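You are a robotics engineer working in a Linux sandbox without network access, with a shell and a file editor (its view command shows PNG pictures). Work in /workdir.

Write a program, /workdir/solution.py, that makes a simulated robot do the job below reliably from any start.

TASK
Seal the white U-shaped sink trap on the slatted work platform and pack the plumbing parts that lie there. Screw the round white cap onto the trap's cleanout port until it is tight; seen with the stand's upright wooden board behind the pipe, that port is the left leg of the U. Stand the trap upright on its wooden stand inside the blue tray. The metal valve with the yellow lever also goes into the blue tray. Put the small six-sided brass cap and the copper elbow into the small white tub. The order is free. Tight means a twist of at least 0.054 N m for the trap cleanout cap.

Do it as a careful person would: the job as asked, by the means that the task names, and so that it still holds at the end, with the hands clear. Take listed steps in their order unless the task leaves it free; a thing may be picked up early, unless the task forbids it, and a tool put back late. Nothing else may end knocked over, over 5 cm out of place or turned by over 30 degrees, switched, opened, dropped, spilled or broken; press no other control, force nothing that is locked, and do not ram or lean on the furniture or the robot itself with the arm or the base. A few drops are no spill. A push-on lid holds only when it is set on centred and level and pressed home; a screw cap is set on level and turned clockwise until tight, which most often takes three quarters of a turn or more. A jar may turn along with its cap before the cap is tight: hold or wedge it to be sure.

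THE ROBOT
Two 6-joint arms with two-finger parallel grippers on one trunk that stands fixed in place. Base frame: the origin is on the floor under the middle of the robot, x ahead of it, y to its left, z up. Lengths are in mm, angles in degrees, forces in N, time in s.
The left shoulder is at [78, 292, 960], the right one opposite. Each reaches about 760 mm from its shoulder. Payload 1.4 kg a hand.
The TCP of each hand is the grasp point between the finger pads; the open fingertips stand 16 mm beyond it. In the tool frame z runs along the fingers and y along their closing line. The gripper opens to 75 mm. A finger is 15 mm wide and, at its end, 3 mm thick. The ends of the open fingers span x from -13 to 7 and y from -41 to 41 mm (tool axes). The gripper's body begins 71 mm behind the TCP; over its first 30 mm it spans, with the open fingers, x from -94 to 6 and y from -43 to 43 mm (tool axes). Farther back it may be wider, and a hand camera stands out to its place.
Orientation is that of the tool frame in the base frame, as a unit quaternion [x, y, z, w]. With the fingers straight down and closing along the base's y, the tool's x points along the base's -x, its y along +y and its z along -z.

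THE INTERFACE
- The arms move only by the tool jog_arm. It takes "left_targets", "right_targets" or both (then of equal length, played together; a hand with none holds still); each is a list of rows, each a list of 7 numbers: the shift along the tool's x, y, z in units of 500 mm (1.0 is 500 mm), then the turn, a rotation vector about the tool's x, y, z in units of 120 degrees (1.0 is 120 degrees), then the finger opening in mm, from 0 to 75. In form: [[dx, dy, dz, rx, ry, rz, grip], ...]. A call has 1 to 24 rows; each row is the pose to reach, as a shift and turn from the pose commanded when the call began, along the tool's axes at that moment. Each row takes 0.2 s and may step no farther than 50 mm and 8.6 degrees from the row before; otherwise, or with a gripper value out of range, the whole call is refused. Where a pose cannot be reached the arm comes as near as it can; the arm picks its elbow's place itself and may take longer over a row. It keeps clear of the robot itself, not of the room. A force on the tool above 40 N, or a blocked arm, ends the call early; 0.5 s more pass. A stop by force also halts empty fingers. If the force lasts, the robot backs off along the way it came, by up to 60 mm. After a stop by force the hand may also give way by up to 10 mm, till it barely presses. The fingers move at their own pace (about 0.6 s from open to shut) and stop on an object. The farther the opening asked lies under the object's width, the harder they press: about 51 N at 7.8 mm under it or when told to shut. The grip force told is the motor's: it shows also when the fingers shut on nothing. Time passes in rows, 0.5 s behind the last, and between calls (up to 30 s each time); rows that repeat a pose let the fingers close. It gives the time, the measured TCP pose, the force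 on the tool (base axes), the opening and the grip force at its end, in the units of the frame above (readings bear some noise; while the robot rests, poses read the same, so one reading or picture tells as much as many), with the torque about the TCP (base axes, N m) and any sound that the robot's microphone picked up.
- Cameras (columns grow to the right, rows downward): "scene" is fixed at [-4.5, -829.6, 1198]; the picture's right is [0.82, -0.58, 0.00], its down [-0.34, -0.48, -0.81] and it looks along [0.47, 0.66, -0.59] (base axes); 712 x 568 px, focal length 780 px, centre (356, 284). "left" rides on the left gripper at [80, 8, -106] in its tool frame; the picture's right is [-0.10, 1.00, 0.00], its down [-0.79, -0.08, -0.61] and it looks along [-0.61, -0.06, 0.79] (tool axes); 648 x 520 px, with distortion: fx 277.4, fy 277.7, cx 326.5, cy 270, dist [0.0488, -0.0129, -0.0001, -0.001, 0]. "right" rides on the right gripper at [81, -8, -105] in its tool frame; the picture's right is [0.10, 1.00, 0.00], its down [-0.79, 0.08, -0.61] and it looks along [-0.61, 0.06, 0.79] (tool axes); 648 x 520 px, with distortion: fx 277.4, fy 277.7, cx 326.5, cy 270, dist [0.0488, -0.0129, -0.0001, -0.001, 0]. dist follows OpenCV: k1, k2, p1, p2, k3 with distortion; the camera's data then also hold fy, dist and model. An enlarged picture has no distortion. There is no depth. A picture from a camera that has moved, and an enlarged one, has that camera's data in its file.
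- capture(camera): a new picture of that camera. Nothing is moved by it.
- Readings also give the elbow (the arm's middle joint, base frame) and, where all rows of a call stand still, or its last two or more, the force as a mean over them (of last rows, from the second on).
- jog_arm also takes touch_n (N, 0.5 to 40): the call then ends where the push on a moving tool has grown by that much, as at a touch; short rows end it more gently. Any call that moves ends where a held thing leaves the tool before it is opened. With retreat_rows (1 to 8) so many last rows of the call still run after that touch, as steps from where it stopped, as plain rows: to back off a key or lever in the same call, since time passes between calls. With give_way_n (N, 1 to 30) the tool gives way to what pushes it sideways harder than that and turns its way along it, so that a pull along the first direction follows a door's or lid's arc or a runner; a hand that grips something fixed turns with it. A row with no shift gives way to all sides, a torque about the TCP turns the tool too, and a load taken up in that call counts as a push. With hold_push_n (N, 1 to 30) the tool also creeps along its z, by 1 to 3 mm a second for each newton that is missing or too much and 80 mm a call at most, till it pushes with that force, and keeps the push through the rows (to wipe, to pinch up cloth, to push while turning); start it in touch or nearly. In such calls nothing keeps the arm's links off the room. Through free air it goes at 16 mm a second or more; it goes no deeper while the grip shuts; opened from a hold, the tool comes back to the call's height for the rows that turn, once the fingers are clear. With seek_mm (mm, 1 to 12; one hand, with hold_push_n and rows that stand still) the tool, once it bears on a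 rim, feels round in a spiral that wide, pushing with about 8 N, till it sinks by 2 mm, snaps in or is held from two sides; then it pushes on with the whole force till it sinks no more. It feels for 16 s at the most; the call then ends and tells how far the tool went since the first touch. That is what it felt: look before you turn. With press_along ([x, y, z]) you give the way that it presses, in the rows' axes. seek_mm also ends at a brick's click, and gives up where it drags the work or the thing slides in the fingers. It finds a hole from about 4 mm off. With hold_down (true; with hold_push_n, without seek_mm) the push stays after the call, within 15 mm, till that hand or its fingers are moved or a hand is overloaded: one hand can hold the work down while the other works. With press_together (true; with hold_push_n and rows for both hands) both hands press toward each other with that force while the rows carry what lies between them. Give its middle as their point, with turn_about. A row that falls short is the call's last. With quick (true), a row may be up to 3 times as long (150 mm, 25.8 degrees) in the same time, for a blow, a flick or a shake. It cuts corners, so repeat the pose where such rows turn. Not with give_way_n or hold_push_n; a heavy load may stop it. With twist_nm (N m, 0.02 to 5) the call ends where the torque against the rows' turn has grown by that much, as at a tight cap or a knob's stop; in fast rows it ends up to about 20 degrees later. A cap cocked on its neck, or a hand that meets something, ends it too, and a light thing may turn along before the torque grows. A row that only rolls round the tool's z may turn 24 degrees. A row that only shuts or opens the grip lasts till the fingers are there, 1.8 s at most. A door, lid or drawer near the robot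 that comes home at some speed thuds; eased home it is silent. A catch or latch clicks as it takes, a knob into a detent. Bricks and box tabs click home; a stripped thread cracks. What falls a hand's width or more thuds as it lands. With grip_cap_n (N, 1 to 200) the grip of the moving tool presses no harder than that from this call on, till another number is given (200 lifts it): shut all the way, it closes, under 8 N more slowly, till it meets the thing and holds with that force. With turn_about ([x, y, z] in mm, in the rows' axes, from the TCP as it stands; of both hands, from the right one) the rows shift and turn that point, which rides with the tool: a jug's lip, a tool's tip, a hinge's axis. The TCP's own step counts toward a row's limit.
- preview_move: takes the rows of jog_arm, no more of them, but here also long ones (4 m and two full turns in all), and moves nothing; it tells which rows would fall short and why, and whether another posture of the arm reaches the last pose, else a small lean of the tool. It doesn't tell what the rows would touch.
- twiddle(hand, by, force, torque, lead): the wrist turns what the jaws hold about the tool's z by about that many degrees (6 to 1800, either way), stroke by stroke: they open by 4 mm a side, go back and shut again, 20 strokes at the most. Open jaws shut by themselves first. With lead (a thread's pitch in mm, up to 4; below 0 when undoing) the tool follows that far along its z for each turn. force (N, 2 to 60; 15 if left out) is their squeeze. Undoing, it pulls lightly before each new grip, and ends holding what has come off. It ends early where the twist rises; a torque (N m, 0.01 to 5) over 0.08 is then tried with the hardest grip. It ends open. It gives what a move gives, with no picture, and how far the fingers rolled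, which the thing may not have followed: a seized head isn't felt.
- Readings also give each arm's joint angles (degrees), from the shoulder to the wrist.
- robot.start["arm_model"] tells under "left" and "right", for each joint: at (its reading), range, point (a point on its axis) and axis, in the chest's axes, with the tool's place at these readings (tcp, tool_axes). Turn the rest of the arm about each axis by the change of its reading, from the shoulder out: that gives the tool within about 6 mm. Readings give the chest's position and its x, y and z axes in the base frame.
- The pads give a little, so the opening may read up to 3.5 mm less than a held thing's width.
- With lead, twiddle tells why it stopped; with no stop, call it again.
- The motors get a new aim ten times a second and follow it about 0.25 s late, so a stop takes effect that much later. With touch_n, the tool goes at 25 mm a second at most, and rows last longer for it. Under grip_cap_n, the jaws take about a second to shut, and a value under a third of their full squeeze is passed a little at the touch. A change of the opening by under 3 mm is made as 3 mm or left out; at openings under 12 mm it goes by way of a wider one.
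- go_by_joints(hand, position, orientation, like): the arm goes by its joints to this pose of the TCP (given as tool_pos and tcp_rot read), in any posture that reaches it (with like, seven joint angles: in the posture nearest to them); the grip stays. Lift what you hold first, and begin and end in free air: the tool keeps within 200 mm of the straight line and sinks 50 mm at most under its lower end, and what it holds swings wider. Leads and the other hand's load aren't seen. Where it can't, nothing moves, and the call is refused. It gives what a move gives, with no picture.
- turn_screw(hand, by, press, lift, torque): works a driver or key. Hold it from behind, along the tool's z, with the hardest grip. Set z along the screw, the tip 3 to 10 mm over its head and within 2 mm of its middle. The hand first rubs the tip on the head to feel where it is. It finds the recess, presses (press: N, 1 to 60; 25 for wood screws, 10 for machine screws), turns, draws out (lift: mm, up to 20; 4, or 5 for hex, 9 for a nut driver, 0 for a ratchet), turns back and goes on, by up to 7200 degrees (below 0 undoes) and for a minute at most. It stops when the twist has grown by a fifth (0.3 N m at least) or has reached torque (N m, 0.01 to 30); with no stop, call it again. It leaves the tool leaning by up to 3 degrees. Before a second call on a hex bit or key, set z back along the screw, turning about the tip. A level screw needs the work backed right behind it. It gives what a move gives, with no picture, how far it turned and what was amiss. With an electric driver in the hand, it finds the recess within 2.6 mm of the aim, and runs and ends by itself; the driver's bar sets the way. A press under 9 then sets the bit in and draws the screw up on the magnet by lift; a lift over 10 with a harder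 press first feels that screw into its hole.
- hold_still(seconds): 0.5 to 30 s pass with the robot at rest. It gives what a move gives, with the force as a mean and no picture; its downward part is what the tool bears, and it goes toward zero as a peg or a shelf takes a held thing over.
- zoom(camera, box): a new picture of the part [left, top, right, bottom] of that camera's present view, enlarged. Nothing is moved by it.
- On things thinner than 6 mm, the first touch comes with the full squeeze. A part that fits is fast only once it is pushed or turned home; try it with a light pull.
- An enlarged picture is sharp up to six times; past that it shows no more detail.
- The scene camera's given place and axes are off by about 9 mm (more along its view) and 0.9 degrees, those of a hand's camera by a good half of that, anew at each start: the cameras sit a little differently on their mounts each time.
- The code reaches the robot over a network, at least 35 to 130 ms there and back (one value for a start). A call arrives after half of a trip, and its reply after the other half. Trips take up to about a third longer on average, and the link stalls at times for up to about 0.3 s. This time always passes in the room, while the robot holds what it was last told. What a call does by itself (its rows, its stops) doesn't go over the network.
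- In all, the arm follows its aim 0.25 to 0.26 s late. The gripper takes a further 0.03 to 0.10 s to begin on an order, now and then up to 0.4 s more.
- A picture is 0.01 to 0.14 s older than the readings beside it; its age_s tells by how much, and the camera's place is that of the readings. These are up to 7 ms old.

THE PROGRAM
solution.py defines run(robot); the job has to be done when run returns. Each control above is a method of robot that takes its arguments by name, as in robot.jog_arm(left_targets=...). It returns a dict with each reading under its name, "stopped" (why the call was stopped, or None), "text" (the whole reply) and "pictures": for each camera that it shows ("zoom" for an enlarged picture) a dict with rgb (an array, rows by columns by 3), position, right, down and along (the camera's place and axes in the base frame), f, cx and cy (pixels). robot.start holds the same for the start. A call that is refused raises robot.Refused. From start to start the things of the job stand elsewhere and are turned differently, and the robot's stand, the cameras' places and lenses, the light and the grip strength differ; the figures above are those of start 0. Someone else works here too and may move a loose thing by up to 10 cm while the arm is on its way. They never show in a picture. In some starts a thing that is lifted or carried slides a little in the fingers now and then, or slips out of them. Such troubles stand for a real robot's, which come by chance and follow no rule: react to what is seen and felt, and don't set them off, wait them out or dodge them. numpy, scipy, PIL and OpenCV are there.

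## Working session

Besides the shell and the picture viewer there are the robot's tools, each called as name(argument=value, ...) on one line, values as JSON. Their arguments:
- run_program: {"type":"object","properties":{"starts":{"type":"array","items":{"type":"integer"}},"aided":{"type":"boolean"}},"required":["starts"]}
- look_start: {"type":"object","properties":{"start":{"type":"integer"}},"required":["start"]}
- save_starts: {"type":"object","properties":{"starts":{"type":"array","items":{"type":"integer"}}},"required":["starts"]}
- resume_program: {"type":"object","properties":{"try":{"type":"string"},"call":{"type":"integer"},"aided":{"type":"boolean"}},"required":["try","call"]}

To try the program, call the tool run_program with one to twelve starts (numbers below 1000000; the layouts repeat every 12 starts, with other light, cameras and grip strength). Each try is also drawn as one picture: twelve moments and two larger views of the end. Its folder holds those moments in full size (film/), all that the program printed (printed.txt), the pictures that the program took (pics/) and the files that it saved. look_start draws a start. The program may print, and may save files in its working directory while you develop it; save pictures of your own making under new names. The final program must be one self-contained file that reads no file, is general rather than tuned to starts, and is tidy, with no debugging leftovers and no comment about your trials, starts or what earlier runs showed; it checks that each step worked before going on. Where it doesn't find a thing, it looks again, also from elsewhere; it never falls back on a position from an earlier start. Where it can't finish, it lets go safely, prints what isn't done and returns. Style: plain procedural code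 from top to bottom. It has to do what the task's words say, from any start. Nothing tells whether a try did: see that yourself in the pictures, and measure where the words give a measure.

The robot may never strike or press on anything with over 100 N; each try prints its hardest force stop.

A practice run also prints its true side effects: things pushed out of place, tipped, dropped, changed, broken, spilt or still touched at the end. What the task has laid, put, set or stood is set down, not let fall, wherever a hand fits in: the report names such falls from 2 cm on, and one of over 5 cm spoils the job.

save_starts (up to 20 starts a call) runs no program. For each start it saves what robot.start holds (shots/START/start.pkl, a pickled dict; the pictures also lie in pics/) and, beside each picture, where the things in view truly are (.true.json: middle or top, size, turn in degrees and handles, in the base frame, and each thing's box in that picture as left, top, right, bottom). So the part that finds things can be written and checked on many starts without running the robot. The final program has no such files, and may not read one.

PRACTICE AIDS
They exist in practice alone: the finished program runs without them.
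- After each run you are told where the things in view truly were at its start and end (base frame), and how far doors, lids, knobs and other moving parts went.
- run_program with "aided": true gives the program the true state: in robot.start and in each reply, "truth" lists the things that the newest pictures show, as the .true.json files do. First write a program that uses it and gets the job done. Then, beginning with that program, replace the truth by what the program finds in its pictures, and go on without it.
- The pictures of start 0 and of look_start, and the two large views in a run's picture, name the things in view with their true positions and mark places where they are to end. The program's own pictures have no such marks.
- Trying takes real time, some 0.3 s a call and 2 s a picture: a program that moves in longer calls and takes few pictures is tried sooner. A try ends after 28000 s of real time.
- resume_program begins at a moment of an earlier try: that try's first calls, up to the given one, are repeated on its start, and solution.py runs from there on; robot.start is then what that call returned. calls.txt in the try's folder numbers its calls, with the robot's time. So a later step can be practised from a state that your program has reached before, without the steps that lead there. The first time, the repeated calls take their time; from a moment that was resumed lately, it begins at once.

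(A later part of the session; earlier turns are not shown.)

```bash
cd /workdir; cat src/a_geometry.py src/c_arm.py
```

```text
"""Cap the sink trap and pack the plumbing parts.

Poses are 4x4 matrices in the platform's frame: the origin is in the middle of its
top, x runs across the slats away from the robot, z is up. Units are mm and degrees.
Every hand picture is matched to the slats, which corrects the arm's own readings.
"""
from functools import cache

import cv2
import numpy as np
from numpy.linalg import inv, norm
from scipy.spatial import ConvexHull
from scipy.spatial.transform import Rotation

SIDE = {"left": 1, "right": -1}
ARMS = {}        # hand -> calibration and present state
THINGS = {}      # name -> pose where it was last seen
CHECKED = set()  # things that have been seen since they were last handled
SCREWING = {}    # the cap's pose on the trap, how far it is turned, and whether it is tight


class Trouble(Exception):
    """A step did not work."""


# ---------------------------------------------------------------- geometry

def shift(x, y, z):
    offset = np.stack(np.broadcast_arrays(x, y, z), -1)
    pose = np.tile(np.eye(4), offset.shape[:-1] + (1, 1))
    pose[..., :3, 3] = offset
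    return pose


def turn(axis, degrees):
    angle = np.radians(degrees)
    i, j = ("xyz".index(axis) + 1) % 3, ("xyz".index(axis) + 2) % 3
    pose = np.tile(np.eye(4), np.shape(angle) + (1, 1))
    pose[..., i, i] = pose[..., j, j] = np.cos(angle)
    pose[..., j, i], pose[..., i, j] = np.sin(angle), -np.sin(angle)
    return pose


def motion(vector):
    """Pose of a shift and a rotation vector."""
    vector = np.asarray(vector, float)
    pose = shift(vector[..., 0], vector[..., 1], vector[..., 2])
    pose[..., :3, :3] = Rotation.from_rotvec(vector[..., 3:6], degrees=True).as_matrix()
    return pose


def between(first, second):
    """Shift and rotation vector from one pose to another, in the axes of the first."""
    step = inv(first) @ second
    spin = Rotation.from_matrix(step[..., :3, :3]).as_rotvec(degrees=True)
    return np.concatenate([step[..., :3, 3], spin], -1)


def apply(pose, points):
    return points @ np.swapaxes(pose[..., :3, :3], -1, -2) + pose[..., None, :3, 3]


def yaw_of(pose):
    return np.degrees(np.arctan2(pose[1, 0], pose[0, 0]))


def upright(pose, z):
    """The pose made level and set to this height."""
    return shift(pose[0, 3], pose[1, 3], z) @ turn("z", yaw_of(pose))


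def grid(*axes):
    """All combinations of the given values, one flat array for each axis."""
    return [values.ravel() for values in np.meshgrid(*axes, indexing="ij")]


def unit(vectors):
    return vectors / np.maximum(norm(vectors, axis=-1, keepdims=True), 1e-9)


def ramp(value, low, high):
    return np.clip((value - low) / (high - low), 0, 1)


# ---------------------------------------------------------------- shapes

def box(x, y, z):
    return np.stack(grid(x, y, z), -1).astype(float)


def prism(sides, radius, z, x=0, phase=0):
    angle, height = grid(np.radians(phase + 360 * np.arange(sides) / sides), z)
    return np.stack([x + radius * np.cos(angle), radius * np.sin(angle), height], -1)


def rounded_box(half_x, half_y, radius, z):
    corners = prism(16, radius, z, phase=11.25)
    return corners + np.sign(corners) * [half_x - radius, half_y - radius, 0]


def laid(points, z):
    """An upright shape laid along x with its axis at height z."""
    return points[:, [2, 0, 1]] + [0, 0, z]


def bend(radius, bore, angles):
    """Convex pieces of a pipe that curves round the z axis."""
    ring = prism(16, bore, [0], x=radius)[:, [0, 2, 1]]
    rings = apply(turn("z", angles), ring)
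    return [np.vstack(pair) for pair in zip(rings, rings[1:])]


def inside(planes, points, margin):
    return (points @ planes[:, :3].T + planes[:, 3] < margin).all(-1)


def make_shape(parts, spacing, **facts):
    """Edge samples and bounding planes of a list of (convex part, colour)."""
    hulls = [ConvexHull(corners) for corners, _ in parts]
    planes = [np.unique(hull.equations.round(4), axis=0) for hull in hulls]
    points, directions, faces, joined = [], [], [], []
    for hull, (corners, colour) in zip(hulls, parts):
        first = len(points)
        for face, corner in zip(*grid(range(len(hull.simplices)), range(3))):
            pair = hull.equations[[face, hull.neighbors[face, corner]]]
            if face < hull.neighbors[face, corner] and pair[0, :3] @ pair[1, :3] < 0.9999:
                start, end = corners[np.delete(hull.simplices[face], corner)]
                count = max(1, round(norm(end - start) / spacing))
                points += [start + (end - start) * (k + 0.5) / count for k in range(count)]
                directions += [unit(end - start)] * count
                faces += [pair] * count
        seams = np.zeros(len(points) - first, bool)
        for other, (other_corners, other_colour) in zip(planes, parts):
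            if other_corners is not corners and other_colour == colour:
                seams |= inside(other, np.array(points[first:]), 0.2)
        joined += list(seams)
    keep = ~np.array(joined)
    return dict(parts=parts, planes=planes, points=np.array(points)[keep],
                directions=np.array(directions)[keep], faces=np.array(faces)[keep], **facts)


def hidden(shape, eye, points):
    """Which points lie behind a part of the shape, seen from the eye."""
    behind = np.zeros(len(points), bool)
    for planes in shape["planes"]:
        near = points @ planes[:, :3].T + planes[:, 3] + 0.4
        far = planes[:, :3] @ eye + planes[:, 3] + 0.4
        crossing = near / np.where(abs(near - far) < 1e-9, 1e-9, near - far)
        enter = np.where(near > far, crossing, 0).max(1).clip(0)
        behind |= enter < np.where(near <= far, crossing, 1).min(1)
    return behind


def outline(shape, eye):
    """Points and directions of the silhouette and the sharp edges seen from the eye."""
    faces = shape["faces"]
    facing = faces[..., :3] @ eye + faces[..., 3] > 0
    sharp = (faces[:, 0, :3] * faces[:, 1, :3]).sum(-1) < 0.45
    chosen = np.flatnonzero((facing[:, 0] != facing[:, 1]) | (facing.all(1) & sharp))
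    chosen = chosen[~hidden(shape, eye, shape["points"][chosen])]
    return shape["points"][chosen], shape["directions"][chosen]


def container_shape(half_x, half_y, height, wall, colour, spacing):
    parts = [(rounded_box(half_x, half_y, 6, (0, height)), colour),
             (rounded_box(half_x - wall, half_y - wall, 3, (height - 0.2, height + 0.05)), "hollow")]
    return make_shape(parts, spacing, colour=colour, band=(3, height - 3), repeat=180,
                      room=(half_x - wall, half_y - wall))


def trap_shape(cap=None):
    """The trap on its stand; cap is the pose of the white cap on it, if it is on."""
    parts = [(box((-77.5, 62.5), (-50, 50), (0, 10)), "wood"),
             (box((-37, 77.5), (22.5, 32.5), (10, 84)), "wood")]
    for x, socket in ((PORT_X, (90, PORT_Z)), (47.5, (95, 120))):
        parts += [(prism(24, 21, socket, x), "white"),
                  (prism(24, 18.8, (socket[1] - 0.2, socket[1] + 0.05), x), "hollow"),
                  (prism(16, 19, (57, socket[0]), x), "white"),
                  (box((x - 23, x + 23), (-22.5, 22.5), (67, 75)), "clamp")]
    for piece in bend(27.5, 19, np.arange(180, 361, 30)):
        parts.append((piece[:, [0, 2, 1]] + [20, 0, 57], "white"))
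    if cap is not None:
        parts.append((apply(cap, CAP), "white"))
    return make_shape(parts, 4, colour="white", band=(96, 118), repeat=360)


def valve_shape():
    ball = np.vstack([prism(16, 17.5 * np.sqrt(1 - k * k), [23.5 * k]) for k in np.linspace(-0.75, 0.75, 7)])
    parts = [(laid(prism(6, 15.7, (17.5 * end, 42.5 * end), phase=30), 17.8), "yellow") for end in (-1, 1)]
    parts += [(laid(prism(16, 8.5, (42.3 * end, 42.55 * end)), 17.8), "hollow") for end in (-1, 1)]
    parts += [(laid(ball, 17.8), "steel"), (prism(12, 8, (30, 46)), "steel"), (prism(6, 5.8, (46, 52)), "steel"),
              (rounded_box(14, 8.6, 4, (48, 53)) + [28, 0, 0], "yellow")]
    return make_shape(parts, 2.5, colour="yellow", band=(14, 26), repeat=360)


def elbow_shape():
    socket = laid(prism(16, 12.5, (-24, -11.2)), 12.5) + [0, 11.2, 0]
    neck = laid(prism(16, 11.9, (-11.2, -3.8)), 12.5) + [0, 11.2, 0]
    pieces = [socket, socket[:, [1, 0, 2]], neck, neck[:, [1, 0, 2]]]
    pieces += [piece + [-3.8, -3.8, 12.5] for piece in bend(15, 11.9, np.arange(0, 91, 30))]
    return make_shape([(piece, "copper") for piece in pieces], 2.5, colour="copper", band=(10, 15), repeat=360)


PORT_X, PORT_Z = -7.5, 130  # mouth of the cleanout port on the trap
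FLOOR = 3                   # height of the containers' floors
CAP = prism(8, 27, (0, 18))
SHAPES = {
    "tray": container_shape(119.5, 79.5, 60, 4, "blue", 6),
    "tub": container_shape(49.5, 39.5, 50, 3, "white", 4),
    "trap": trap_shape(),
    "valve": valve_shape(),
    "elbow": elbow_shape(),
    "white cap": make_shape([(CAP, "white")], 2.5, colour="white", band=(2, 16), repeat=45),
    "brass cap": make_shape([(prism(6, 14.7, (0, 20), phase=30), "yellow")], 2, colour="yellow", band=(2, 18),
                            repeat=60),
}
SLATS, SLAT_HALF, PLATFORM_HALF = 48.6 * np.arange(-3, 4), 18.8, (165, 500)

# One finger in the tool's axes, y counted from its pad.
FINGER_OUTLINE = np.array([[7.7, 21.9, -51.5], [7, 6.4, -12.9], [6.5, 1.9, 14.6], [4.6, 0, 16], [-5.7, 0, 15.9],
                           [-18.1, -0.2, 0.6], [-32, 0.7, -15.5], [-49.2, 1.6, -36.4]])
FINGER = [np.vstack([box((-5.7, 6.5), (0, 2), [16]), box((-30, 7), (0, 6.4), [-13])]),
          np.vstack([box((-30, 7), (0, 6.4), [-13]), box((-62, 8), (0, 22), [-51]), box((-72, 8), (0, 23), [-62])]),
          box((-94, 8), (0, 23), (-71, -62))]


def gripper_parts(opening):
    fingers = [(part + [0, opening / 2, 0]) * [1, side, 1] for part in FINGER for side in (-1, 1)]
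    return fingers + [box((-94, 10), (-43, 43), (-115, -66))]


@cache
def hand_points(opening):
    """Points on the edges of the gripper, the wrist, and the camera with its stalk."""
    camera = apply(shift(87, 0, -115) @ turn("y", -38), box((-13, 13), (-21, 21), (-13, 13)))
    parts = gripper_parts(opening) + [camera, box((0, 80), (-14, 14), (-131, -119)), prism(6, 36, (-240, -115), -44)]
    return make_shape([(part, "black") for part in parts], 8)["points"]


# ---------------------------------------------------------------- kinematics

JOINT_LOW = np.array([-110, -86, 17, -86.5, -86, -116.5])
JOINT_HIGH = np.array([110, 116, 168, 86.5, 86, 116.5])

# An arm's calibration: pose of its base, joint offsets, sag under gravity, and present play.
CALIBRATION_GUESS = np.r_[np.zeros(12), 0, 0, 0, 0.8, 0.3, 0, np.zeros(6)]
CALIBRATION_SPREAD = np.r_[80, 15, 15, 1.2, 1.2, 2.5, 0.1, 2, 2, 2.5, 2, 2, 0.01, 0.5, 0.5, 0.5, 0.3, 0.01,
                           0.05, 0.12, 0.15, 0.25, 0.25, 0.3]


def chain(joints):
    """Pose of the TCP relative to the arm's base."""
    yaw, shoulder, elbow, pitch, swing, roll = np.moveaxis(joints, -1, 0)
    return (turn("z", yaw) @ shift(20, 0, 0) @ turn("y", shoulder - 90) @ shift(264, 0, 0) @ turn("y", elbow)
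            @ shift(245, 0, 60) @ turn("y", pitch) @ shift(74, 0, 0) @ turn("z", swing) @ turn("y", 90)
            @ turn("z", roll) @ shift(44, 0, 166.3))


def unchain(pose):
    """Joint angles for a pose relative to the arm's base; NaN beyond the arm's length."""
    wrist = pose @ [-44, 0, -166.3, 1]
    yaw = np.degrees(np.arctan2(wrist[..., 1], wrist[..., 0]))
    axes = turn("z", -yaw) @ pose
    swing = np.arcsin(np.clip(axes[..., 1, 2], -1, 1))
    dip = np.arctan2(-axes[..., 2, 2], axes[..., 0, 2])
    roll = np.arctan2(axes[..., 1, 0], axes[..., 1, 1])
    out = np.hypot(wrist[..., 0], wrist[..., 1]) - 20 - 74 * np.cos(dip)
    up = wrist[..., 2] + 74 * np.sin(dip)
    forearm = np.hypot(245, 60)
    cosine = (out ** 2 + up ** 2 - 264 ** 2 - forearm ** 2) / (2 * 264 * forearm)
    fold = np.arccos(np.where(abs(cosine) <= 1, cosine, np.nan))
    rise = np.arctan2(up, out) + np.arctan2(forearm * np.sin(fold), 264 + forearm * cosine)
    elbow = fold + np.arctan2(60, 245)
    return np.degrees(np.stack([np.radians(yaw), np.pi / 2 - rise, elbow, dip + rise - elbow, swing, roll], -1))


def joint_error(joints, calibration):
    """True joint angles less the read ones."""
    _, shoulder, elbow, pitch, swing, _ = np.moveaxis(np.radians(joints), -1, 0)
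    load = np.sin(np.stack([0 * swing, shoulder, shoulder + elbow, shoulder + elbow + pitch, -swing, 0 * swing], -1))
    return calibration[..., 6:12] + calibration[..., 12:18] * load + calibration[..., 18:]


def true_pose(joints, calibration):
    return motion(calibration[..., :6]) @ chain(joints + joint_error(joints, calibration))


def tool_pose(hand):
    return true_pose(ARMS[hand]["joints"], ARMS[hand]["calibration"])


def joints_for(hand, pose):
    """The readings at which the TCP truly has this pose."""
    calibration = ARMS[hand]["calibration"]
    joints = unchain(inv(motion(calibration[:6])) @ pose)
    return joints - joint_error(joints - joint_error(joints, calibration), calibration)


def slack(joints):
    """Degrees left to the nearest joint limit; negative where the pose cannot be reached."""
    return np.nan_to_num(np.minimum(joints - JOINT_LOW, JOINT_HIGH - joints).min(-1), nan=-99)


def pointing(position, yaw, tilt=0):
    """Tool pose with the fingers down, their tips swung out toward yaw by tilt."""
    return shift(*position) @ turn("z", yaw) @ turn("y", 180 - np.asarray(tilt, float))


# ---------------------------------------------------------------- moving the arms

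FRICTION_LAG = np.array([0.2, 0.8, 0.3, 0.3, 0.35, 0.3])  # how far each joint trails
STIFFNESS = np.array([80, 80, 80, 10, 10, 10])            # of the joints, in N m per radian
PLATFORM_GUESS = np.array([500, 0, 500])                  # in the base frame, where the search begins


def arm_base(hand):
    return shift(60, 300 * SIDE[hand], 960)


def read_arms(reply):
    for hand, side in SIDE.items():
        angles = reply[hand + "_joint angles"]
        joints = np.array([-side * angles[0], angles[1], angles[3], angles[4],
                           side * (angles[5] - 90), -side * angles[6]])
        pose = chain(joints)
        pose[:3, 3] = reply[hand + "_tool_pos"] - arm_base(hand)[:3, 3]
        finer = unchain(pose)
        ARMS[hand].update(joints=finer if abs(finer - joints).max() < 0.3 else joints,
                          opening=reply[hand + "_opening"], squeeze=reply[hand + "_finger_force"])


def set_up(start):
    THINGS.clear()
    CHECKED.clear()
    for hand in SIDE:
        calibration = CALIBRATION_GUESS.copy()
        calibration[:3] = arm_base(hand)[:3, 3] - PLATFORM_GUESS
        ARMS[hand] = dict(calibration=calibration, doubt=np.diag(CALIBRATION_SPREAD ** 2), aligned=False, grip=75,
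                          command=None, heading=np.ones(6), load=0, held=None, woods=[])
    read_arms(start)
    for hand, arm in ARMS.items():
        picture = start["pictures"][hand]
        camera = shift(*picture["position"])
        axes = np.array([picture["right"], picture["down"], picture["along"]], float).T
        camera[:3, :3] = Rotation.from_matrix(axes).as_matrix()
        arm["mount"] = inv(arm_base(hand) @ chain(arm["joints"])) @ camera


def jump(robot, hand, joints):
    """Go by the robot's own joint motion, which also makes the commanded pose known."""
    pose = arm_base(hand) @ chain(joints)
    read_arms(robot.go_by_joints(hand=hand, position=pose[:3, 3].tolist(),
                                 orientation=Rotation.from_matrix(pose[:3, :3]).as_quat().tolist()))
    ARMS[hand]["command"] = joints


def row_lengths(joints, pace, spin):
    steps = between(chain(joints[:-1]), chain(joints[1:]))
    return np.maximum(norm(steps[:, :3], axis=1) / pace, norm(steps[:, 3:], axis=1) / spin)


def send(robot, hand, commands):
    """Play joint commands as rows of jog_arm; returns the last reply."""
    arm = ARMS[hand]
    if arm["command"] is None:
        jump(robot, hand, arm["joints"])
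    corners = np.vstack([arm["command"], commands])
    commands = np.vstack([np.linspace(a, b, int(length) + 2)[1:]
                          for a, b, length in zip(corners, corners[1:], row_lengths(corners, 45, 8))])
    for first in range(0, len(commands), 24):
        part = commands[first:first + 24]
        rows = between(chain(arm["command"]), chain(part)) / np.repeat([500, 120], 3)
        reply = robot.jog_arm(**{hand + "_targets": np.c_[rows, [arm["grip"]] * len(rows)].tolist()})
        read_arms(reply)
        arm["command"] = part[-1]
        if reply["stopped"] or abs(arm["joints"] - part[-1]).max() > 6:
            arm["command"] = None
            break
    return reply


def sag(joints):
    """Degrees by which the joints give way to each newton that hangs on the TCP."""
    levers = np.degrees(chain(joints + 0.01 * np.eye(6))[:, 2, 3] - chain(joints)[2, 3]) / 10
    return np.degrees(levers / STIFFNESS)


def follow(robot, hand, path, pace=30):
    """Move through joint readings, leading each joint by what friction and load make it trail."""
    arm = ARMS[hand]
    corners = np.vstack([arm["joints"], path])
    fine = np.vstack([corners[0]] + [np.linspace(a, b, 5)[1:] for a, b in zip(corners, corners[1:])])
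    travelled = np.r_[0, np.cumsum(row_lengths(fine, pace, 6) + 1e-6)]
    share = np.linspace(0, 1, int(1.4 * travelled[-1]) + 4)[1:]
    share = np.sin(np.pi / 2 * share) ** 1.5
    commands, anchor = [], arm["joints"]
    for joints in np.stack([np.interp(share * travelled[-1], travelled, angles) for angles in fine.T], -1):
        moving = abs(joints - anchor) > 0.04
        arm["heading"] = np.where(moving, np.sign(joints - anchor), arm["heading"])
        anchor = np.where(moving, joints, anchor)
        commands.append(joints + arm["heading"] * FRICTION_LAG + arm["load"] * sag(joints))
    reply = send(robot, hand, commands)
    if arm["command"] is None:
        raise Trouble(f"the {hand} arm was held up ({reply['stopped']})")
    return reply


def straight(start, end):
    """Poses along the straight way from one pose to another."""
    step = between(start, end)
    count = int(max(norm(step[:3]) / 10, norm(step[3:]) / 4)) + 1
    return start @ motion(np.linspace(0, 1, count + 1)[1:, None] * step)


def move(robot, hand, pose, pace=20, tolerance=3.0, free=True):
    """Move the TCP straight to a pose, and correct till it is there."""
    for _ in range(5):
        path = joints_for(hand, straight(tool_pose(hand), pose))
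        if slack(path).min() < -1:
            raise Trouble(f"the {hand} arm cannot reach")
        reply = follow(robot, hand, path, pace)
        miss = between(tool_pose(hand), pose)
        if norm(miss[:3]) + 1.5 * norm(miss[3:]) < tolerance or not free:
            break
    return reply


def set_grip(robot, hand, opening):
    arm = ARMS[hand]
    arm["grip"] = float(np.clip(opening, 0, 75))
    return send(robot, hand, [arm["joints"] if arm["command"] is None else arm["command"]] * 3)
```

```bash
cd /workdir; cat src/f_task.py
```

```text
# ---------------------------------------------------------------- handling

WEIGHTS = {"trap": 3.5, "valve": 2.5}
HIGH = 200  # height of the TCP at which the empty hand clears everything


def within_limits(joints):
    return np.clip(joints, JOINT_LOW, JOINT_HIGH)


def rest_joints(hand):
    return np.array([30 * SIDE[hand], 10, 130, 40, 0, 0.0])


def park(robot, hand):
    if abs(ARMS[hand]["joints"] - rest_joints(hand)).max() > 5:
        cross(robot, hand, true_pose(rest_joints(hand), ARMS[hand]["calibration"]))


def moving_points(hand):
    """Points on the hand and under what it holds, in the tool's axes."""
    arm = ARMS[hand]
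    points = hand_points(round(arm["opening"]))
    if arm["held"]:
        points = np.vstack([points, apply(arm["hold"], footprint(arm["held"]) - [0, 0, FLOOR + 2])])
    return points


def cross(robot, hand, pose):
    """Rise, cross over and come down to a pose; a load goes no higher than the things on the way demand."""
    arm, now = ARMS[hand], tool_pose(hand)
    obstacles, points = obstacle_map(THINGS, arm["held"]), moving_points(hand)
    lowest = min(now[2, 3], pose[2, 3]) if arm["held"] or norm(between(now, pose)[:3]) < 80 else HIGH
    for level in np.arange(lowest, 340, 15):
        up, down = (within_limits(joints_for(hand, straight(end, shift(0, 0, max(level - end[2, 3], 0)) @ end)))
                    for end in (now, pose))
        way = np.linspace(up[-1], down[-1], 40)
        poses = shift(0, 0, -12) @ true_pose(way, arm["calibration"])
        if np.isfinite(way).all() and clearance(obstacles, poses, points).min() > 15:
            for path in (up, way, np.vstack([down[::-1], within_limits(joints_for(hand, pose))])):
                if abs(path[-1] - arm["joints"]).max() > 2:
                    follow(robot, hand, path)
            return
    raise Trouble(f"the {hand} arm finds no free way")


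def travel(robot, hand, pose):
    for other in SIDE.keys() - {hand}:
        park(robot, other)
    cross(robot, hand, pose)


def viewpoint(hand, point, swing=0):
    """A pose from which the hand's camera looks down on a point."""
    base = ARMS[hand]["calibration"][:2]
    x, y = point - base
    return (shift(*base, HIGH) @ turn("z", np.degrees(np.arctan2(y, x)))
            @ pointing((np.clip(np.hypot(x, y) - 60, 230, 420), 0, 0), swing))


def nearest_hand(point):
    return min(SIDE, key=lambda hand: norm(point - ARMS[hand]["calibration"][:2]))


def first_look(robot, hand):
    """Find the platform with an arm's camera."""
    set_grip(robot, hand, 75)
    for x, y, tilt in ((410, 250, 8), (380, 300, 0), (430, 330, 12), (350, 220, 5)):
        jump(robot, hand, unchain(inv(arm_base(hand)) @ pointing((x, y * SIDE[hand], 860), 0, tilt)))
        if look(robot, hand)["aligned"]:
            return
    raise Trouble(f"the {hand} camera does not find the platform")


def search(robot, name):
    """Look over the whole platform till a thing is found."""
    THINGS.pop(name, None)
    for x, y in zip(*grid((0, 110, -110), (0, 200, -200, 380, -380))):
        hand = nearest_hand([x, y])
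        travel(robot, hand, viewpoint(hand, np.array([x, y])))
        if name in observe(robot, hand)[0]:
            return
    raise Trouble(f"the {name} is not found")


def inspect(robot, name):
    """Look at a thing from above; if it is not there, look from other sides, and then everywhere."""
    if name in THINGS:
        hand = nearest_hand(THINGS[name][:2, 3])
        for swing in (0, 50, -50):
            travel(robot, hand, viewpoint(hand, THINGS[name][:2, 3], swing))
            if name in observe(robot, hand, name)[0]:
                return
    search(robot, name)


def single_grasp(step):
    return dict(poses=step["grasp"][None], widths=np.array([step["width"]]))


def take(robot, step):
    """Come down on a thing, looking again on the way, and shut the fingers on it."""
    name, hand, grasp, arm = step["name"], step["hand"], step["grasp"], ARMS[step["hand"]]

    def cost():
        return grasp_costs(hand, obstacle_map(THINGS, name), THINGS[name][None], single_grasp(step), OPEN_TO_TAKE).item()

    set_grip(robot, hand, step["width"] + OPEN_TO_TAKE)
    bearable = max(cost() + 60, 120)
    for _ in range(3):
        expected = THINGS[name] @ grasp
        travel(robot, hand, shift(0, 0, 55) @ expected)
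        if name not in observe(robot, hand, name)[0]:
            raise Trouble(f"the {name} is not where it was")
        if cost() >= bearable:
            raise Trouble(f"the {name} has to be taken another way")
        if norm(between(expected, THINGS[name] @ grasp)) < 15:
            break
    move(robot, hand, shift(0, 0, 35) @ THINGS[name] @ grasp, 15)
    move(robot, hand, THINGS[name] @ grasp, 8)
    miss = between(THINGS[name] @ grasp, tool_pose(hand))
    if norm(miss[:3]) > 7:
        raise Trouble(f"the hand does not get down to the {name}")
    set_grip(robot, hand, 0)
    if not -5 < arm["opening"] - step["width"] < 4:
        raise Trouble(f"the fingers have not got hold of the {name}")
    arm.update(held=name, hold=inv(grasp @ shift(miss[0], 0, miss[2])), load=WEIGHTS.get(name, 0))


def let_go(robot, hand):
    """Open the fingers a little and lift the hand off what it held."""
    arm = ARMS[hand]
    if arm["load"]:
        arm["load"] = 0
        follow(robot, hand, [arm["joints"]])
    set_grip(robot, hand, arm["opening"] + OPEN_TO_LEAVE + 1)
    CHECKED.discard(arm["held"])
    arm["held"] = None
    now = tool_pose(hand)
    follow(robot, hand, within_limits(joints_for(hand, straight(now, shift(0, 0, 70) @ now))), 15)


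def look_past_load(robot, hand, view, name):
    """Step aside to where the laden hand's camera sees most of a thing; returns whether it is found from there."""
    arm, now = ARMS[hand], tool_pose(hand)
    x, y, z, yaw = grid(range(-200, 101, 50), range(-150, 151, 50), (15, 60), range(-50, 51, 25))
    poses = shift(*(now[:3, 3] + np.c_[x, y, z]).T) @ turn("z", yaw) @ shift(*-now[:3, 3]) @ now
    poses = poses[(slack(joints_for(hand, poses)) > 3) & (abs(poses[:, 0, 3]) < PLATFORM_HALF[0] - 40)]
    poses = poses[clearance(obstacle_map(THINGS, arm["held"]), shift(0, 0, -12) @ poses, moving_points(hand)) > 15]
    pixels = project(view, inv(poses @ arm["mount"]) @ THINGS[name], SHAPES[name]["points"])
    merits = sample(view["clear"], pixels).mean(1) - norm(between(now, poses), axis=1) / 1000
    for index in np.argsort(-merits)[:60:20]:
        travel(robot, hand, poses[index])
        if name in observe(robot, hand, name)[0]:
            return True
    return False


def bring_over(robot, step):
    """Carry the held thing over the best place of its goal, checked in a picture from there; returns the place."""
    name, hand, goal, arm = step["name"], step["hand"], step["goal"], ARMS[step["hand"]]
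    anchor, looked, confirmed = goal["anchor"], False, False
    above = shift(0, 0, 70 if anchor in HOMES.values() else 25)
    for _ in range(6):
        places = THINGS.get(anchor, np.eye(4)) @ goal["places"]
        costs = leaving_costs(hand, name, goal, obstacle_map(THINGS, name), single_grasp(step))[:, 0]
        misses = norm(between(tool_pose(hand) @ arm["hold"], above @ places), axis=1)
        best = (costs + np.minimum(misses, 30)).argmin()
        if np.isinf(costs[best]):
            raise Trouble(f"there is no room to put the {name} down as planned")
        if confirmed and misses[best] < 20:
            return places[best]
        travel(robot, hand, above @ places[best] @ inv(arm["hold"]))
        seen, view = observe(robot, hand, anchor)
        confirmed = anchor in seen + [None] or looked
        looked = not confirmed and look_past_load(robot, hand, view, anchor)
        if not confirmed and not looked:
            raise Trouble(f"the {anchor} is not where it was")
    raise Trouble(f"the place for the {name} keeps changing")


def set_down(robot, step):
    """Carry the held thing to its goal and leave it there."""
    name, hand, arm = step["name"], step["hand"], ARMS[step["hand"]]
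    for _ in range(3):
        target = bring_over(robot, step) @ inv(arm["hold"])
        above = shift(0, 0, tool_pose(hand)[2, 3] - target[2, 3]) @ target
        move(robot, hand, shift(0, 0, -8) @ above, 8)
        move(robot, hand, shift(0, 0, -1) @ target, 8, free=False)
        if tool_pose(hand)[2, 3] < target[2, 3] + 12:
            note(name, tool_pose(hand) @ arm["hold"])
            let_go(robot, hand)
            return
        move(robot, hand, above, 10, free=False)
    raise Trouble(f"the {name} does not go down into its place")


def carry_out(robot, step):
    if np.isinf(step["cost"]):
        raise Trouble(f"no arm can take the {step['name']} to its place")
    take(robot, step)
    now = tool_pose(step["hand"])
    move(robot, step["hand"], shift(0, 0, 20) @ now, 8, free=False)
    if step["goal"]["anchor"] == "trap":
        seat_cap(robot, step)
        turn_cap(robot, step["hand"])
    else:
        set_down(robot, step)


# ---------------------------------------------------------------- the cleanout cap

THREAD_TOP, THREAD_TURN = 6, 540  # the thread takes the cap this far over the rim and draws it down in this turn
PRESS = 7                         # keeps the trap from turning along till the twist is well over what is asked


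def cap_height():
    return PORT_Z + THREAD_TOP * max(1 - SCREWING["turned"] / THREAD_TURN, 0)


def cap_on_trap(hand):
    return inv(THINGS["trap"]) @ tool_pose(hand) @ ARMS[hand]["hold"]


def cap_offset(robot, hand):
    """Where the held cap's underside is from the port's mouth in a new picture, in the trap's axes."""
    seen, view = observe(robot, hand)
    if "trap" not in seen:
        raise Trouble("the trap is not seen under the cap")
    tool, arm = tool_pose(hand), ARMS[hand]
    pose, score, _ = fit_thing(dict(view, clear=view["unladen"]), "white cap", tool @ arm["hold"],
                               [2, 0.5, 0.3, 0.2, 0.2, 0.5], (4, 3, 2, 1), tool)
    if score > 0.6:
        arm["hold"] = inv(tool) @ pose
    return cap_on_trap(hand)[:3, 3] - [PORT_X, 0, PORT_Z]


def seat_cap(robot, step):
    """Lower the cap on to the port, steering by the pictures, till the thread holds it up over the rim."""
    hand, arm, drift = step["hand"], ARMS[step["hand"]], np.zeros(3)
    for _ in range(6):
        place = bring_over(robot, step)
        place = upright(inv(THINGS["trap"]) @ place, PORT_Z)
        for height in (26, 19, 14, 10, -4):
            move(robot, hand, THINGS["trap"] @ shift(*([0, 0, height] - drift)) @ place @ inv(arm["hold"]), 3,
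                 free=False)
            offset = cap_offset(robot, hand)
            if 0 < height < 26:
                drift += offset * [0.5, 0.5, 0]
        if offset[2] > THREAD_TOP / 2 and norm(offset[:2]) < 3:
            return
        move(robot, hand, shift(0, 0, 30) @ tool_pose(hand), 5, free=False)
    raise Trouble("the cap does not catch the thread")


def stroke_room(hand, pose, margin):
    """How many degrees the arm can turn the cap on from this tool pose, keeping a margin to its limits."""
    able = slack(joints_for(hand, about_port(np.arange(0, 226, 5)) @ pose)) > margin
    return 5 * (np.cumprod(able).sum() - 1)


def turn_cap(robot, hand):
    """Press on the held cap and turn it as far as the arm goes, or till the trap turns along with it."""
    arm = ARMS[hand]
    level = upright(tool_pose(hand) @ arm["hold"], 0) @ inv(arm["hold"])
    room = stroke_room(hand, about_port(10) @ shift(0, 0, PORT_Z + THREAD_TOP) @ level, 1) + 10
    arm["load"] = -PRESS
    while room >= 20 and not SCREWING["tight"]:
        angle = min(room, 60 if SCREWING["turned"] < THREAD_TURN - 90 else 20)
        before, start = cap_on_trap(hand), THINGS["trap"] @ shift(PORT_X, 0, 0)
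        level = shift(*start[:2, 3], cap_height()) @ turn("z", yaw_of(level @ arm["hold"])) @ inv(arm["hold"])
        path = about_port(np.linspace(0, angle, int(angle / 4) + 1)) @ level
        follow(robot, hand, within_limits(joints_for(hand, path)))
        level, room = path[-1], room - angle
        if norm(cap_offset(robot, hand)[:2]) > 5:
            raise Trouble("the cap has come off the thread")
        gained = yaw_of(inv(cap_on_trap(hand)) @ before)
        SCREWING["turned"] += gained
        SCREWING["tight"] = gained < 0.3 * angle and SCREWING["turned"] > THREAD_TURN / 2
    cap = shift(PORT_X, 0, cap_height()) @ turn("z", yaw_of(cap_on_trap(hand)))
    SCREWING["cap"], SHAPES["trap"], GRASPS["trap"] = cap, trap_shape(cap), trap_grasps(cap)
    THINGS.pop("white cap", None)
    let_go(robot, hand)


def regrip_cap(robot):
    """Take the cap on the trap by the flats that allow the longest stroke, and turn it on."""
    grasps = [grasp for grasp in GRASPS["trap"]["poses"] if grasp[2, 2] < -0.999]
    hand, grasp = max(((hand, grasp) for hand in SIDE for grasp in grasps),
                      key=lambda choice: stroke_room(choice[0], THINGS["trap"] @ choice[1], 3))
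    take(robot, dict(name="trap", hand=hand, grasp=grasp, width=50))
    ARMS[hand].update(held="white cap", hold=ARMS[hand]["hold"] @ SCREWING["cap"])
    turn_cap(robot, hand)


# ---------------------------------------------------------------- the job

def check(robot, *names):
    for name in names:
        if name not in CHECKED:
            inspect(robot, name)


def seal_step(robot):
    """One step toward a tight cap: move the trap within reach, put the cap on, or turn it further."""
    check(robot, "trap")
    if SCREWING["tight"]:
        return True
    awkward = screwing_cost(THINGS["trap"][None])[0]
    if awkward > RELAY_COST:
        step = plan_step("trap", working_places())
        if step["cost"] + RELAY_COST < awkward:
            return carry_out(robot, step)
    if SCREWING["cap"] is None:
        check(robot, "white cap")
        carry_out(robot, plan_step("white cap", port_places()))
    else:
        regrip_cap(robot)


def pack_step(robot, names, partners):
    """One step toward packing whichever of these things is best packed first."""
    check(robot, *names, HOMES[names[0]])
    partners = [name for name in partners if name in THINGS and not is_packed(name)]
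    steps = [plan_step(name, home_places(name, *[other for other in partners if other != name]))
             for name in names if not is_packed(name)]
    if not steps:
        return True
    carry_out(robot, min(steps, key=lambda step: step["cost"]))


def recover(robot):
    """Free both hands: what is still held is set down on the platform."""
    for hand, arm in ARMS.items():
        name, arm["load"] = arm["held"], 0
        if name and arm["opening"] > 15:
            arm["load"] = WEIGHTS.get(name, 0)
            move(robot, hand, shift(0, 0, 25) @ tool_pose(hand), 8, free=False)
            set_down(robot, dict(name=name, hand=hand, grasp=inv(arm["hold"]), width=round(arm["opening"]),
                                 goal=platform_places(name)))
        elif name:
            THINGS[name], arm["held"] = upright(tool_pose(hand) @ arm["hold"], 0), None
        elif arm["grip"] == 0:
            let_go(robot, hand)


def work(robot, tries, step, *arguments):
    """Repeat a step till it finds its job done; returns whether it did."""
    for _ in range(tries):
        try:
            recover(robot)
            if step(robot, *arguments):
                return True
        except (Trouble, robot.Refused) as trouble:
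            print("Trouble:", trouble)
            CHECKED.clear()
    return False


def survey(robot):
    """Calibrate both arms and find all things."""
    for hand in ("right", "left"):
        if not ARMS[hand]["aligned"]:
            first_look(robot, hand)
            for y in (330, 80):
                cross(robot, hand, viewpoint(hand, np.array([0, y * SIDE[hand]])) @ shift(0, 0, -50))
                observe(robot, hand)
            park(robot, hand)
    check(robot, *TYPICAL_SCORE)
    return True


def withdraw(robot):
    for hand in SIDE:
        park(robot, hand)
    return True


def run(robot):
    set_up(robot.start)
    SCREWING.update(cap=None, turned=0, tight=False)
    SHAPES["trap"], GRASPS["trap"] = trap_shape(), trap_grasps()
    work(robot, 2, survey)
    small = "elbow", "brass cap"
    jobs = {"small parts into the tub": (10, pack_step, small, small),
            "valve into the tray": (7, pack_step, ["valve"], ["trap"]),
            "cap tight on the trap": (16, seal_step),
            "trap into the tray": (7, pack_step, ["trap"], ["valve"])}
    undone = list(jobs)
    for _ in range(2):
        if all(arm["aligned"] for arm in ARMS.values()):
            undone = [job for job, steps in jobs.items() if not work(robot, *steps)]
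            CHECKED.clear()
    work(robot, 3, withdraw)
    print("Not done: " + "; ".join(undone) if undone else "All done.")
```

```bash
cd /workdir; cat src/d_plan.py src/e_look.py
```

```text
# ---------------------------------------------------------------- planning

HOMES = {"elbow": "tub", "brass cap": "tub", "valve": "tray", "trap": "tray"}
MAP_HALF = np.array([360, 660])  # of the obstacle map, which has a cell for each mm
PINCH = 8                        # how far beyond the TCP things are taken
OPEN_TO_TAKE, OPEN_TO_LEAVE = 18, 8
FALLS, FALL_COSTS = np.array([0, 8, 16, 30]), (0, 12, 35, 300)  # things are let go higher only where the hand has no room
RELAY_COST = 60                  # of setting a thing down on the way and taking it anew
TILTS = (0, 10, 20, 27, 34, 40, 45, 50)


def grasp_table(*groups):
    """Tool poses on a thing, from groups of (point, yaws, tilts, width, cost)."""
    rows = [(pointing(point, yaw, tilt) @ shift(0, 0, -PINCH), width, cost + 0.3 * abs(tilt))
            for point, yaws, tilts, width, cost in groups for yaw in yaws for tilt in tilts]
    return dict(zip(("poses", "widths", "costs"), map(np.array, zip(*rows))))


def trap_grasps(cap=None):
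    """The trap is taken by its port, or by the cap once that is on."""
    if cap is None:
        return grasp_table(((PORT_X, 0, 115), (-30, 0, 30, 150, 180, 210), TILTS[:6], 42, 0))
    return grasp_table(((PORT_X, 0, cap[2, 3] + 8), yaw_of(cap) + FLATS, TILTS[:6], 50, 0))


FLATS = 22.5 + 45 * np.arange(8)
GRASPS = {
    "trap": trap_grasps(),
    "white cap": grasp_table(((0, 0, 12), FLATS, TILTS[:5], 50, 0)),
    "brass cap": grasp_table(((0, 0, 15), range(30, 360, 60), (-15,) + TILTS, 26, 0)),
    "elbow": grasp_table(((-17, 11.2, 14), (0, 180), TILTS, 25, 0), ((11.2, -17, 14), (90, 270), TILTS, 25, 0)),
    "valve": grasp_table(((0, 0, 17), (0, 180), (-15,) + TILTS, 35, 0),
                         ((-33, 0, 17), (0, 180), TILTS, 27, 15), ((33, 0, 17), (0, 180), TILTS, 27, 15),
                         ((17, 0, 50), (90, 270), (10, 20, 30, 40, 50, 55, 60), 50, 250)),
}


def spots(xs, ys, zs, yaws):
    x, y, z, yaw = grid(xs, ys, zs, yaws)
    return shift(x, y, z) @ turn("z", yaw)


def some(mask, count):
    """Up to count indices, spread evenly over those where the mask holds."""
    return np.random.default_rng(0).permutation(np.flatnonzero(mask))[:count]


def obstacle_map(things, without=None):
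    """Heights of the obstacles and, for each height, every cell's distance from what is at least that high."""
    heights = np.zeros(2 * MAP_HALF, np.uint8)
    for name in things.keys() - {without}:
        layer = np.zeros_like(heights)
        for corners, colour in sorted(SHAPES[name]["parts"], key=lambda part: part[0][:, 2].max()):
            corners = apply(things[name], corners)
            hull = cv2.convexHull((corners[:, :2] + MAP_HALF)[:, ::-1].round().astype(np.int32))
            if colour != "hollow" or "room" in SHAPES[name]:
                cv2.fillConvexPoly(layer, hull, FLOOR if colour == "hollow" else 3 * int(corners[:, 2].max() / 3 + 2))
        heights = np.maximum(heights, layer)
    levels = np.unique(heights)
    distances = [cv2.distanceTransform(np.uint8(heights < level), cv2.DIST_L2, 5).clip(0, 99).astype(np.uint8)
                 for level in [*levels, 255]]
    return levels, np.array(distances)


def clearance(obstacles, poses, points):
    """For each pose, the least level distance between the points and an obstacle."""
    levels, distances = obstacles
    layer_at = np.searchsorted(levels, np.arange(256)).astype(np.int32)
    gaps = np.zeros(len(poses))
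    for first in range(0, len(poses), 200):
        part = poses[first:first + 200].astype(np.float32)
        x, y, z = (part[:, k] @ np.c_[points, np.ones(len(points))].T.astype(np.float32) for k in range(3))
        i, j = ((value + half + 0.5).clip(0, 2 * half - 1).astype(np.int32) for value, half in zip((x, y), MAP_HALF))
        gaps[first:first + 200] = distances[layer_at[z.clip(0, 255).astype(np.int32)], i, j].min(1)
    return gaps


def footprint(name):
    """Points on and within a thing's outline from above, just over the floor that it stands on."""
    above, ground = np.array([1.0, 1, 5000]), np.stack(grid(*[np.arange(-120, 121, 15)] * 2, [0]), -1)
    edge = outline(SHAPES[name], above)[0] * [1, 1, 0]
    edge = edge[np.unique(edge // 5, axis=0, return_index=True)[1]]
    return np.vstack([edge, ground[hidden(SHAPES[name], above, ground)]]) + [0, 0, FLOOR + 2]


def crowding(gap):
    return np.where(gap >= 2, 250 / np.clip(gap, 2, 25) - 10, np.inf)


def strain(hand, poses):
    """Cost of poses near the arm's limits; the last stretch of the elbow gains little reach and counts more."""
    joints = joints_for(hand, poses)
    left = np.fmin(slack(joints), (joints[..., 2] - JOINT_LOW[2]) / 3)
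    return np.where(left > 0, 100 / (np.clip(left, 0, 19) + 1) - 5, np.inf)


def grasp_costs(hand, obstacles, places, grasps, wider, onward=shift(0, 0, 70)):
    """Cost of each grasp (columns) on a thing in each place (rows), where the arm must also reach onward from it."""
    tools = places[:, None] @ grasps["poses"]
    costs = strain(hand, tools)
    able = np.isfinite(costs)
    costs[able] += 0.5 * strain(hand, onward @ tools[able])
    for width in np.unique(grasps["widths"]):
        able = np.isfinite(costs) & (grasps["widths"] == width)
        costs[able] += crowding(clearance(obstacles, tools[able], hand_points(min(width + wider, 75))))
    return costs


def about_port(degrees):
    """A clockwise turn about the axis of the trap's port."""
    axis = shift(*apply(THINGS["trap"], np.array([[PORT_X, 0, 0]]))[0])
    return axis @ turn("z", -np.asarray(degrees, float)) @ inv(axis)


def platform_places(name):
    """Free places on the middle of the platform, each on a slat. Places are given in the frame of their anchor."""
    places = spots(SLATS[1:-1], np.arange(-280, 281, 28), [0], np.arange(0, SHAPES[name]["repeat"], 22.5))
    reach = abs(apply(places, footprint(name))[..., 0]).max(1)
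    costs = 3 * crowding(clearance(obstacle_map(THINGS, name), places, footprint(name)) / 2)
    keep = some(np.isfinite(costs) & (reach < PLATFORM_HALF[0]), 900)
    return dict(anchor=None, places=places[keep], costs=costs[keep])


def screwing_cost(places):
    """How awkward it is to screw the cap on with the trap in each of these places."""
    ports = places @ shift(PORT_X, 0, PORT_Z + 20)
    costs = []
    for hand in SIDE:
        outward = ports[:, :2, 3] - ARMS[hand]["calibration"][:2]
        yaws = np.degrees(np.arctan2(outward[:, 1], outward[:, 0]))
        costs.append(sum(strain(hand, pointing(ports[:, :3, 3].T, yaws + roll)) for roll in (-70, 0, 70)))
    obstacles = obstacle_map(THINGS, "trap")
    swept = [places @ shift(PORT_X, 0, 0) @ turn("z", angle) @ shift(-PORT_X, 0, 0) for angle in (0, -20, -40)]
    gap = np.min([clearance(obstacles, poses, footprint("trap")) for poses in swept], axis=0)
    return 2 * np.min(costs, axis=0) + crowding(np.maximum(gap, 2))


def working_places():
    """Places for the trap where the cap is easily screwed on, the nearer the better."""
    goal = platform_places("trap")
    distance = norm(goal["places"][:, :2, 3] - THINGS["trap"][:2, 3], axis=1)
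    return dict(goal, costs=goal["costs"] + screwing_cost(goal["places"]) + 0.1 * distance)


def port_places():
    places = spots([PORT_X], [0], [PORT_Z + 12], np.arange(0, 45, 7.5))
    return dict(anchor="trap", places=places, costs=np.zeros(len(places)))


def is_packed(name):
    if name not in THINGS or HOMES[name] not in THINGS:
        return False
    x, y, z = (inv(THINGS[HOMES[name]]) @ THINGS[name])[:3, 3]
    return (np.abs([x, y]) < SHAPES[HOMES[name]]["room"]).all() and z < 40


def home_places(name, partner=None):
    """Places for a thing in its container that leave room for a partner that is still to come."""
    home, room = THINGS[HOMES[name]], SHAPES[HOMES[name]]["room"]
    xs, ys = (np.linspace(-half, half, 2 * int(half ** 0.5 * 2) + 1) for half in room)
    places = spots(xs, ys, [FLOOR] if name == "trap" else FLOOR + FALLS, np.arange(0, SHAPES[name]["repeat"], 15))
    places = places[(abs(apply(places, footprint(name))[..., :2]).max(1) < np.subtract(room, 2)).all(1)]
    places = places[some(np.ones(len(places)), 12000)]
    costs = crowding(clearance(obstacle_map(THINGS, name), home @ places, footprint(name)))
    costs += np.interp(places[:, 2, 3] - FLOOR, FALLS, FALL_COSTS)
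    if partner:
        costs += partner_costs(name, home @ shift(0, 0, FLOOR - places[:, 2, 3]) @ places, partner)
    keep = np.argsort(costs)[:min(2500, np.isfinite(costs).sum())]
    return dict(anchor=HOMES[name], places=places[keep], costs=costs[keep])


def partner_costs(name, places, partner):
    """For each place of a thing, the least cost of then adding its partner."""
    goal, grasps = home_places(partner), GRASPS[partner]
    obstacles = obstacle_map(THINGS, partner)
    taking = [grasp_costs(hand, obstacles, THINGS[partner][None], grasps, OPEN_TO_TAKE) for hand in SIDE]
    totals = np.min([leaving_costs(hand, partner, goal, obstacles) + np.minimum(costs, RELAY_COST + 30)
                     for hand, costs in zip(SIDE, taking)], axis=0) + grasps["costs"]
    alone, frames, best = obstacle_map({name: np.eye(4)}), inv(places), np.full(len(places), np.inf)
    for row in some(totals.min(1) < totals.min(initial=np.inf) + 120, 400):
        grasp, place = totals[row].argmin(), THINGS[goal["anchor"]] @ goal["places"][row]
        fingers = apply(grasps["poses"][grasp], hand_points(grasps["widths"][grasp] + OPEN_TO_LEAVE))
        points = apply(place, np.vstack([footprint(partner), fingers]))
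        open_ = (best > totals[row, grasp]) & (clearance(alone, frames, points[::12]) >= 2)
        gaps = clearance(alone, frames[open_], points[points[:, 2] < 65])
        best[open_] = np.minimum(best[open_], totals[row, grasp] + crowding(gaps))
    return best


def leaving_costs(hand, name, goal, obstacles, grasps=None):
    """Cost of leaving a thing in each place of a goal (rows) with each grasp (columns)."""
    places = THINGS.get(goal["anchor"], np.eye(4)) @ goal["places"]
    onward = about_port(60) if goal["anchor"] == "trap" else shift(0, 0, 70)
    return goal["costs"][:, None] + grasp_costs(hand, obstacles, places, grasps or GRASPS[name], OPEN_TO_LEAVE, onward)


def plan_step(name, goal):
    """The cheapest next step that takes a thing to a goal, or to a place from where it gets there."""
    obstacles, grasps = obstacle_map(THINGS, name), GRASPS[name]

    def onward_costs(places, leaving):
        return np.array([grasp_costs(hand, obstacles, places, grasps, OPEN_TO_TAKE) + grasps["costs"] + costs
                         for hand, costs in zip(SIDE, leaving)])

    def best_step(goal):
        leaving = [leaving_costs(hand, name, goal, obstacles).min(0, initial=np.inf) for hand in SIDE]
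        totals = onward_costs(THINGS[name][None], leaving)[:, 0]
        hand, grasp = np.unravel_index(totals.argmin(), totals.shape)
        return dict(cost=totals.min(), name=name, hand=list(SIDE)[hand], grasp=grasps["poses"][grasp],
                    width=grasps["widths"][grasp], goal=goal), leaving

    step, leaving = best_step(goal)
    if step["cost"] > np.min(leaving) + RELAY_COST:
        relay = platform_places(name)
        relay["costs"] += onward_costs(relay["places"], leaving).min((0, 2)) + RELAY_COST
        step = min(step, best_step(relay)[0], key=lambda step: step["cost"])
    return step


# ---------------------------------------------------------------- looking

TYPICAL_SCORE = {"tray": 0.83, "trap": 0.85, "tub": 0.92, "white cap": 0.9, "valve": 0.55, "elbow": 0.52,
                 "brass cap": 0.8}
LOOKALIKES = {"tub": ["trap"], "white cap": ["trap", "tub"], "brass cap": ["valve"]}
PLATFORM_AREA = (-170, 170), (-540, 540)
LYING = [8, 8, 0.8, 0.6, 0.6, 8]  # how freely a thing's pose is fitted while it lies on the platform


def look(robot, hand):
    """A new picture of a hand's camera, matched to the platform."""
    arm = ARMS[hand]
    view = make_view(robot.capture(camera=hand)["pictures"][hand])
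    if not arm["aligned"]:
        calibrate_mount(hand, view)
    paint(view["clear"], view, inv(arm["mount"]), gripper_parts(arm["opening"]), 0, 3)
    view["unladen"] = view["clear"].copy()
    if arm["held"]:
        paint(view["clear"], view, inv(arm["mount"]) @ arm["hold"], corners_of(arm["held"]), 0, 3)
    align(hand, view)
    add_colours(hand, view)
    add_edge_maps(view)
    return view


def view_for(view, name):
    """The view without the parts in which other things hide this one or could be taken for it."""
    clear = view["clear"].copy()
    local = {other: inv(view["camera"]) @ pose for other, pose in THINGS.items()}
    for other in THINGS.keys() - {name}:
        alike, around = other in LOOKALIKES.get(name, []), other == HOMES.get(name) and is_packed(name)
        within = name == HOMES.get(other) and is_packed(other)
        if alike or around or within or name in local and norm(local[other][:3, 3]) < norm(local[name][:3, 3]):
            free = np.ones_like(clear)
            paint(free, view, local[other], corners_of(other), 0, 1)
            if around:
                paint(free, view, local[other], corners_of(other)[1:], 1)
            clear *= free
    return dict(view, clear=clear)


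def locate(view, name, thorough):
    """Best pose of a thing in the picture and how sure it is (about 1); sought near its last place, if it has one."""
    view = view_for(view, name)

    def fit(pose, reaches=(4, 3, 2, 1.5)):
        pose, score, share = fit_thing(view, name, pose, LYING, reaches)
        return score / TYPICAL_SCORE[name] * ramp(share, 0.1, 0.45), share, pose

    fits, area = [], PLATFORM_AREA
    if name in THINGS:
        fits, area = [fit(THINGS[name])], THINGS[name][:2, 3:] + [-130, 130]
    if thorough or not fits or fits[0][0] < 0.85 and fits[0][1] > 0.45:
        fits += [fit(pose) for pose in candidates(view, name, 5, area)]
        fits += [fit(upright(pose, pose[2, 3] if pose[2, 3] > 2 else 0), (7, 5, 3, 2, 1.5))
                 for quality, _, pose in sorted(fits, key=lambda fit: -fit[0])[:2] if 0.25 < quality < 1]
    quality, _, pose = max(fits, key=lambda fit: fit[0] + 0.3 * min(fit[1], 0.8), default=(0, 0, None))
    return pose, quality


def note(name, pose):
    """Record a thing's pose; what lies in it goes with it."""
    if name in THINGS:
        repeat = SHAPES[name]["repeat"]
        pose = pose @ turn("z", -repeat * round(yaw_of(inv(THINGS[name]) @ pose) / repeat))
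        for content in [content for content, home in HOMES.items() if home == name and is_packed(content)]:
            THINGS[content] = pose @ inv(THINGS[name]) @ THINGS[content]
    THINGS[name] = pose
    if name in HOMES or name == "white cap":
        THINGS[name] = upright(pose, FLOOR if name in HOMES and is_packed(name) else 0)


def tie(hand, view, fits):
    """The slats tell nothing about y: there the arm is calibrated by the things that have stayed in place."""
    arm = ARMS[hand]
    offsets = [(pose - THINGS[name])[:2, 3] for name, (pose, quality) in fits.items()
               if name in THINGS and quality > 0.65]
    offsets = [y for x, y in offsets if abs(x) < 7 and abs(y) < 30]
    if offsets and view["aligned"]:
        count = len(arm["calibration"])
        probes = arm["calibration"] + np.vstack([np.zeros(count), 1e-3 * np.eye(count)])
        ys = (true_pose(arm["joints"], probes) @ arm["mount"])[:, 1, 3]
        slopes = (ys[1:] - ys[0]) / 1e-3
        shares = arm["doubt"] @ slopes
        gain = shares / (slopes @ shares + 6 / len(offsets))
        arm["calibration"] = arm["calibration"] - gain * np.median(offsets)
        arm["doubt"] = arm["doubt"] - np.outer(gain, shares)
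    correction = tool_pose(hand) @ arm["mount"] @ inv(view["camera"])
    view["camera"] = correction @ view["camera"]
    return {name: (correction @ pose, quality) for name, (pose, quality) in fits.items() if quality > 0}


def observe(robot, hand, sought=None):
    """Take a picture and note the things that it shows; returns their names and the view."""
    view, seen = look(robot, hand), []
    names = [name for name in TYPICAL_SCORE if ARMS[hand]["aligned"] and name != ARMS[hand]["held"]
             and (name != "white cap" or SCREWING["cap"] is None)]
    fits = {name: locate(view, name, name == sought) for name in names
            if name == sought or name not in THINGS or norm((THINGS[name] - view["camera"])[:3, 3]) < 520}
    for name, (pose, quality) in tie(hand, view, fits).items():
        stays = name in THINGS and norm((pose - THINGS[name])[:2, 3]) < 15
        if quality > (0.6 if stays else 0.85):
            note(name, pose)
            seen.append(name)
    CHECKED.update(seen)
    return seen, view
```

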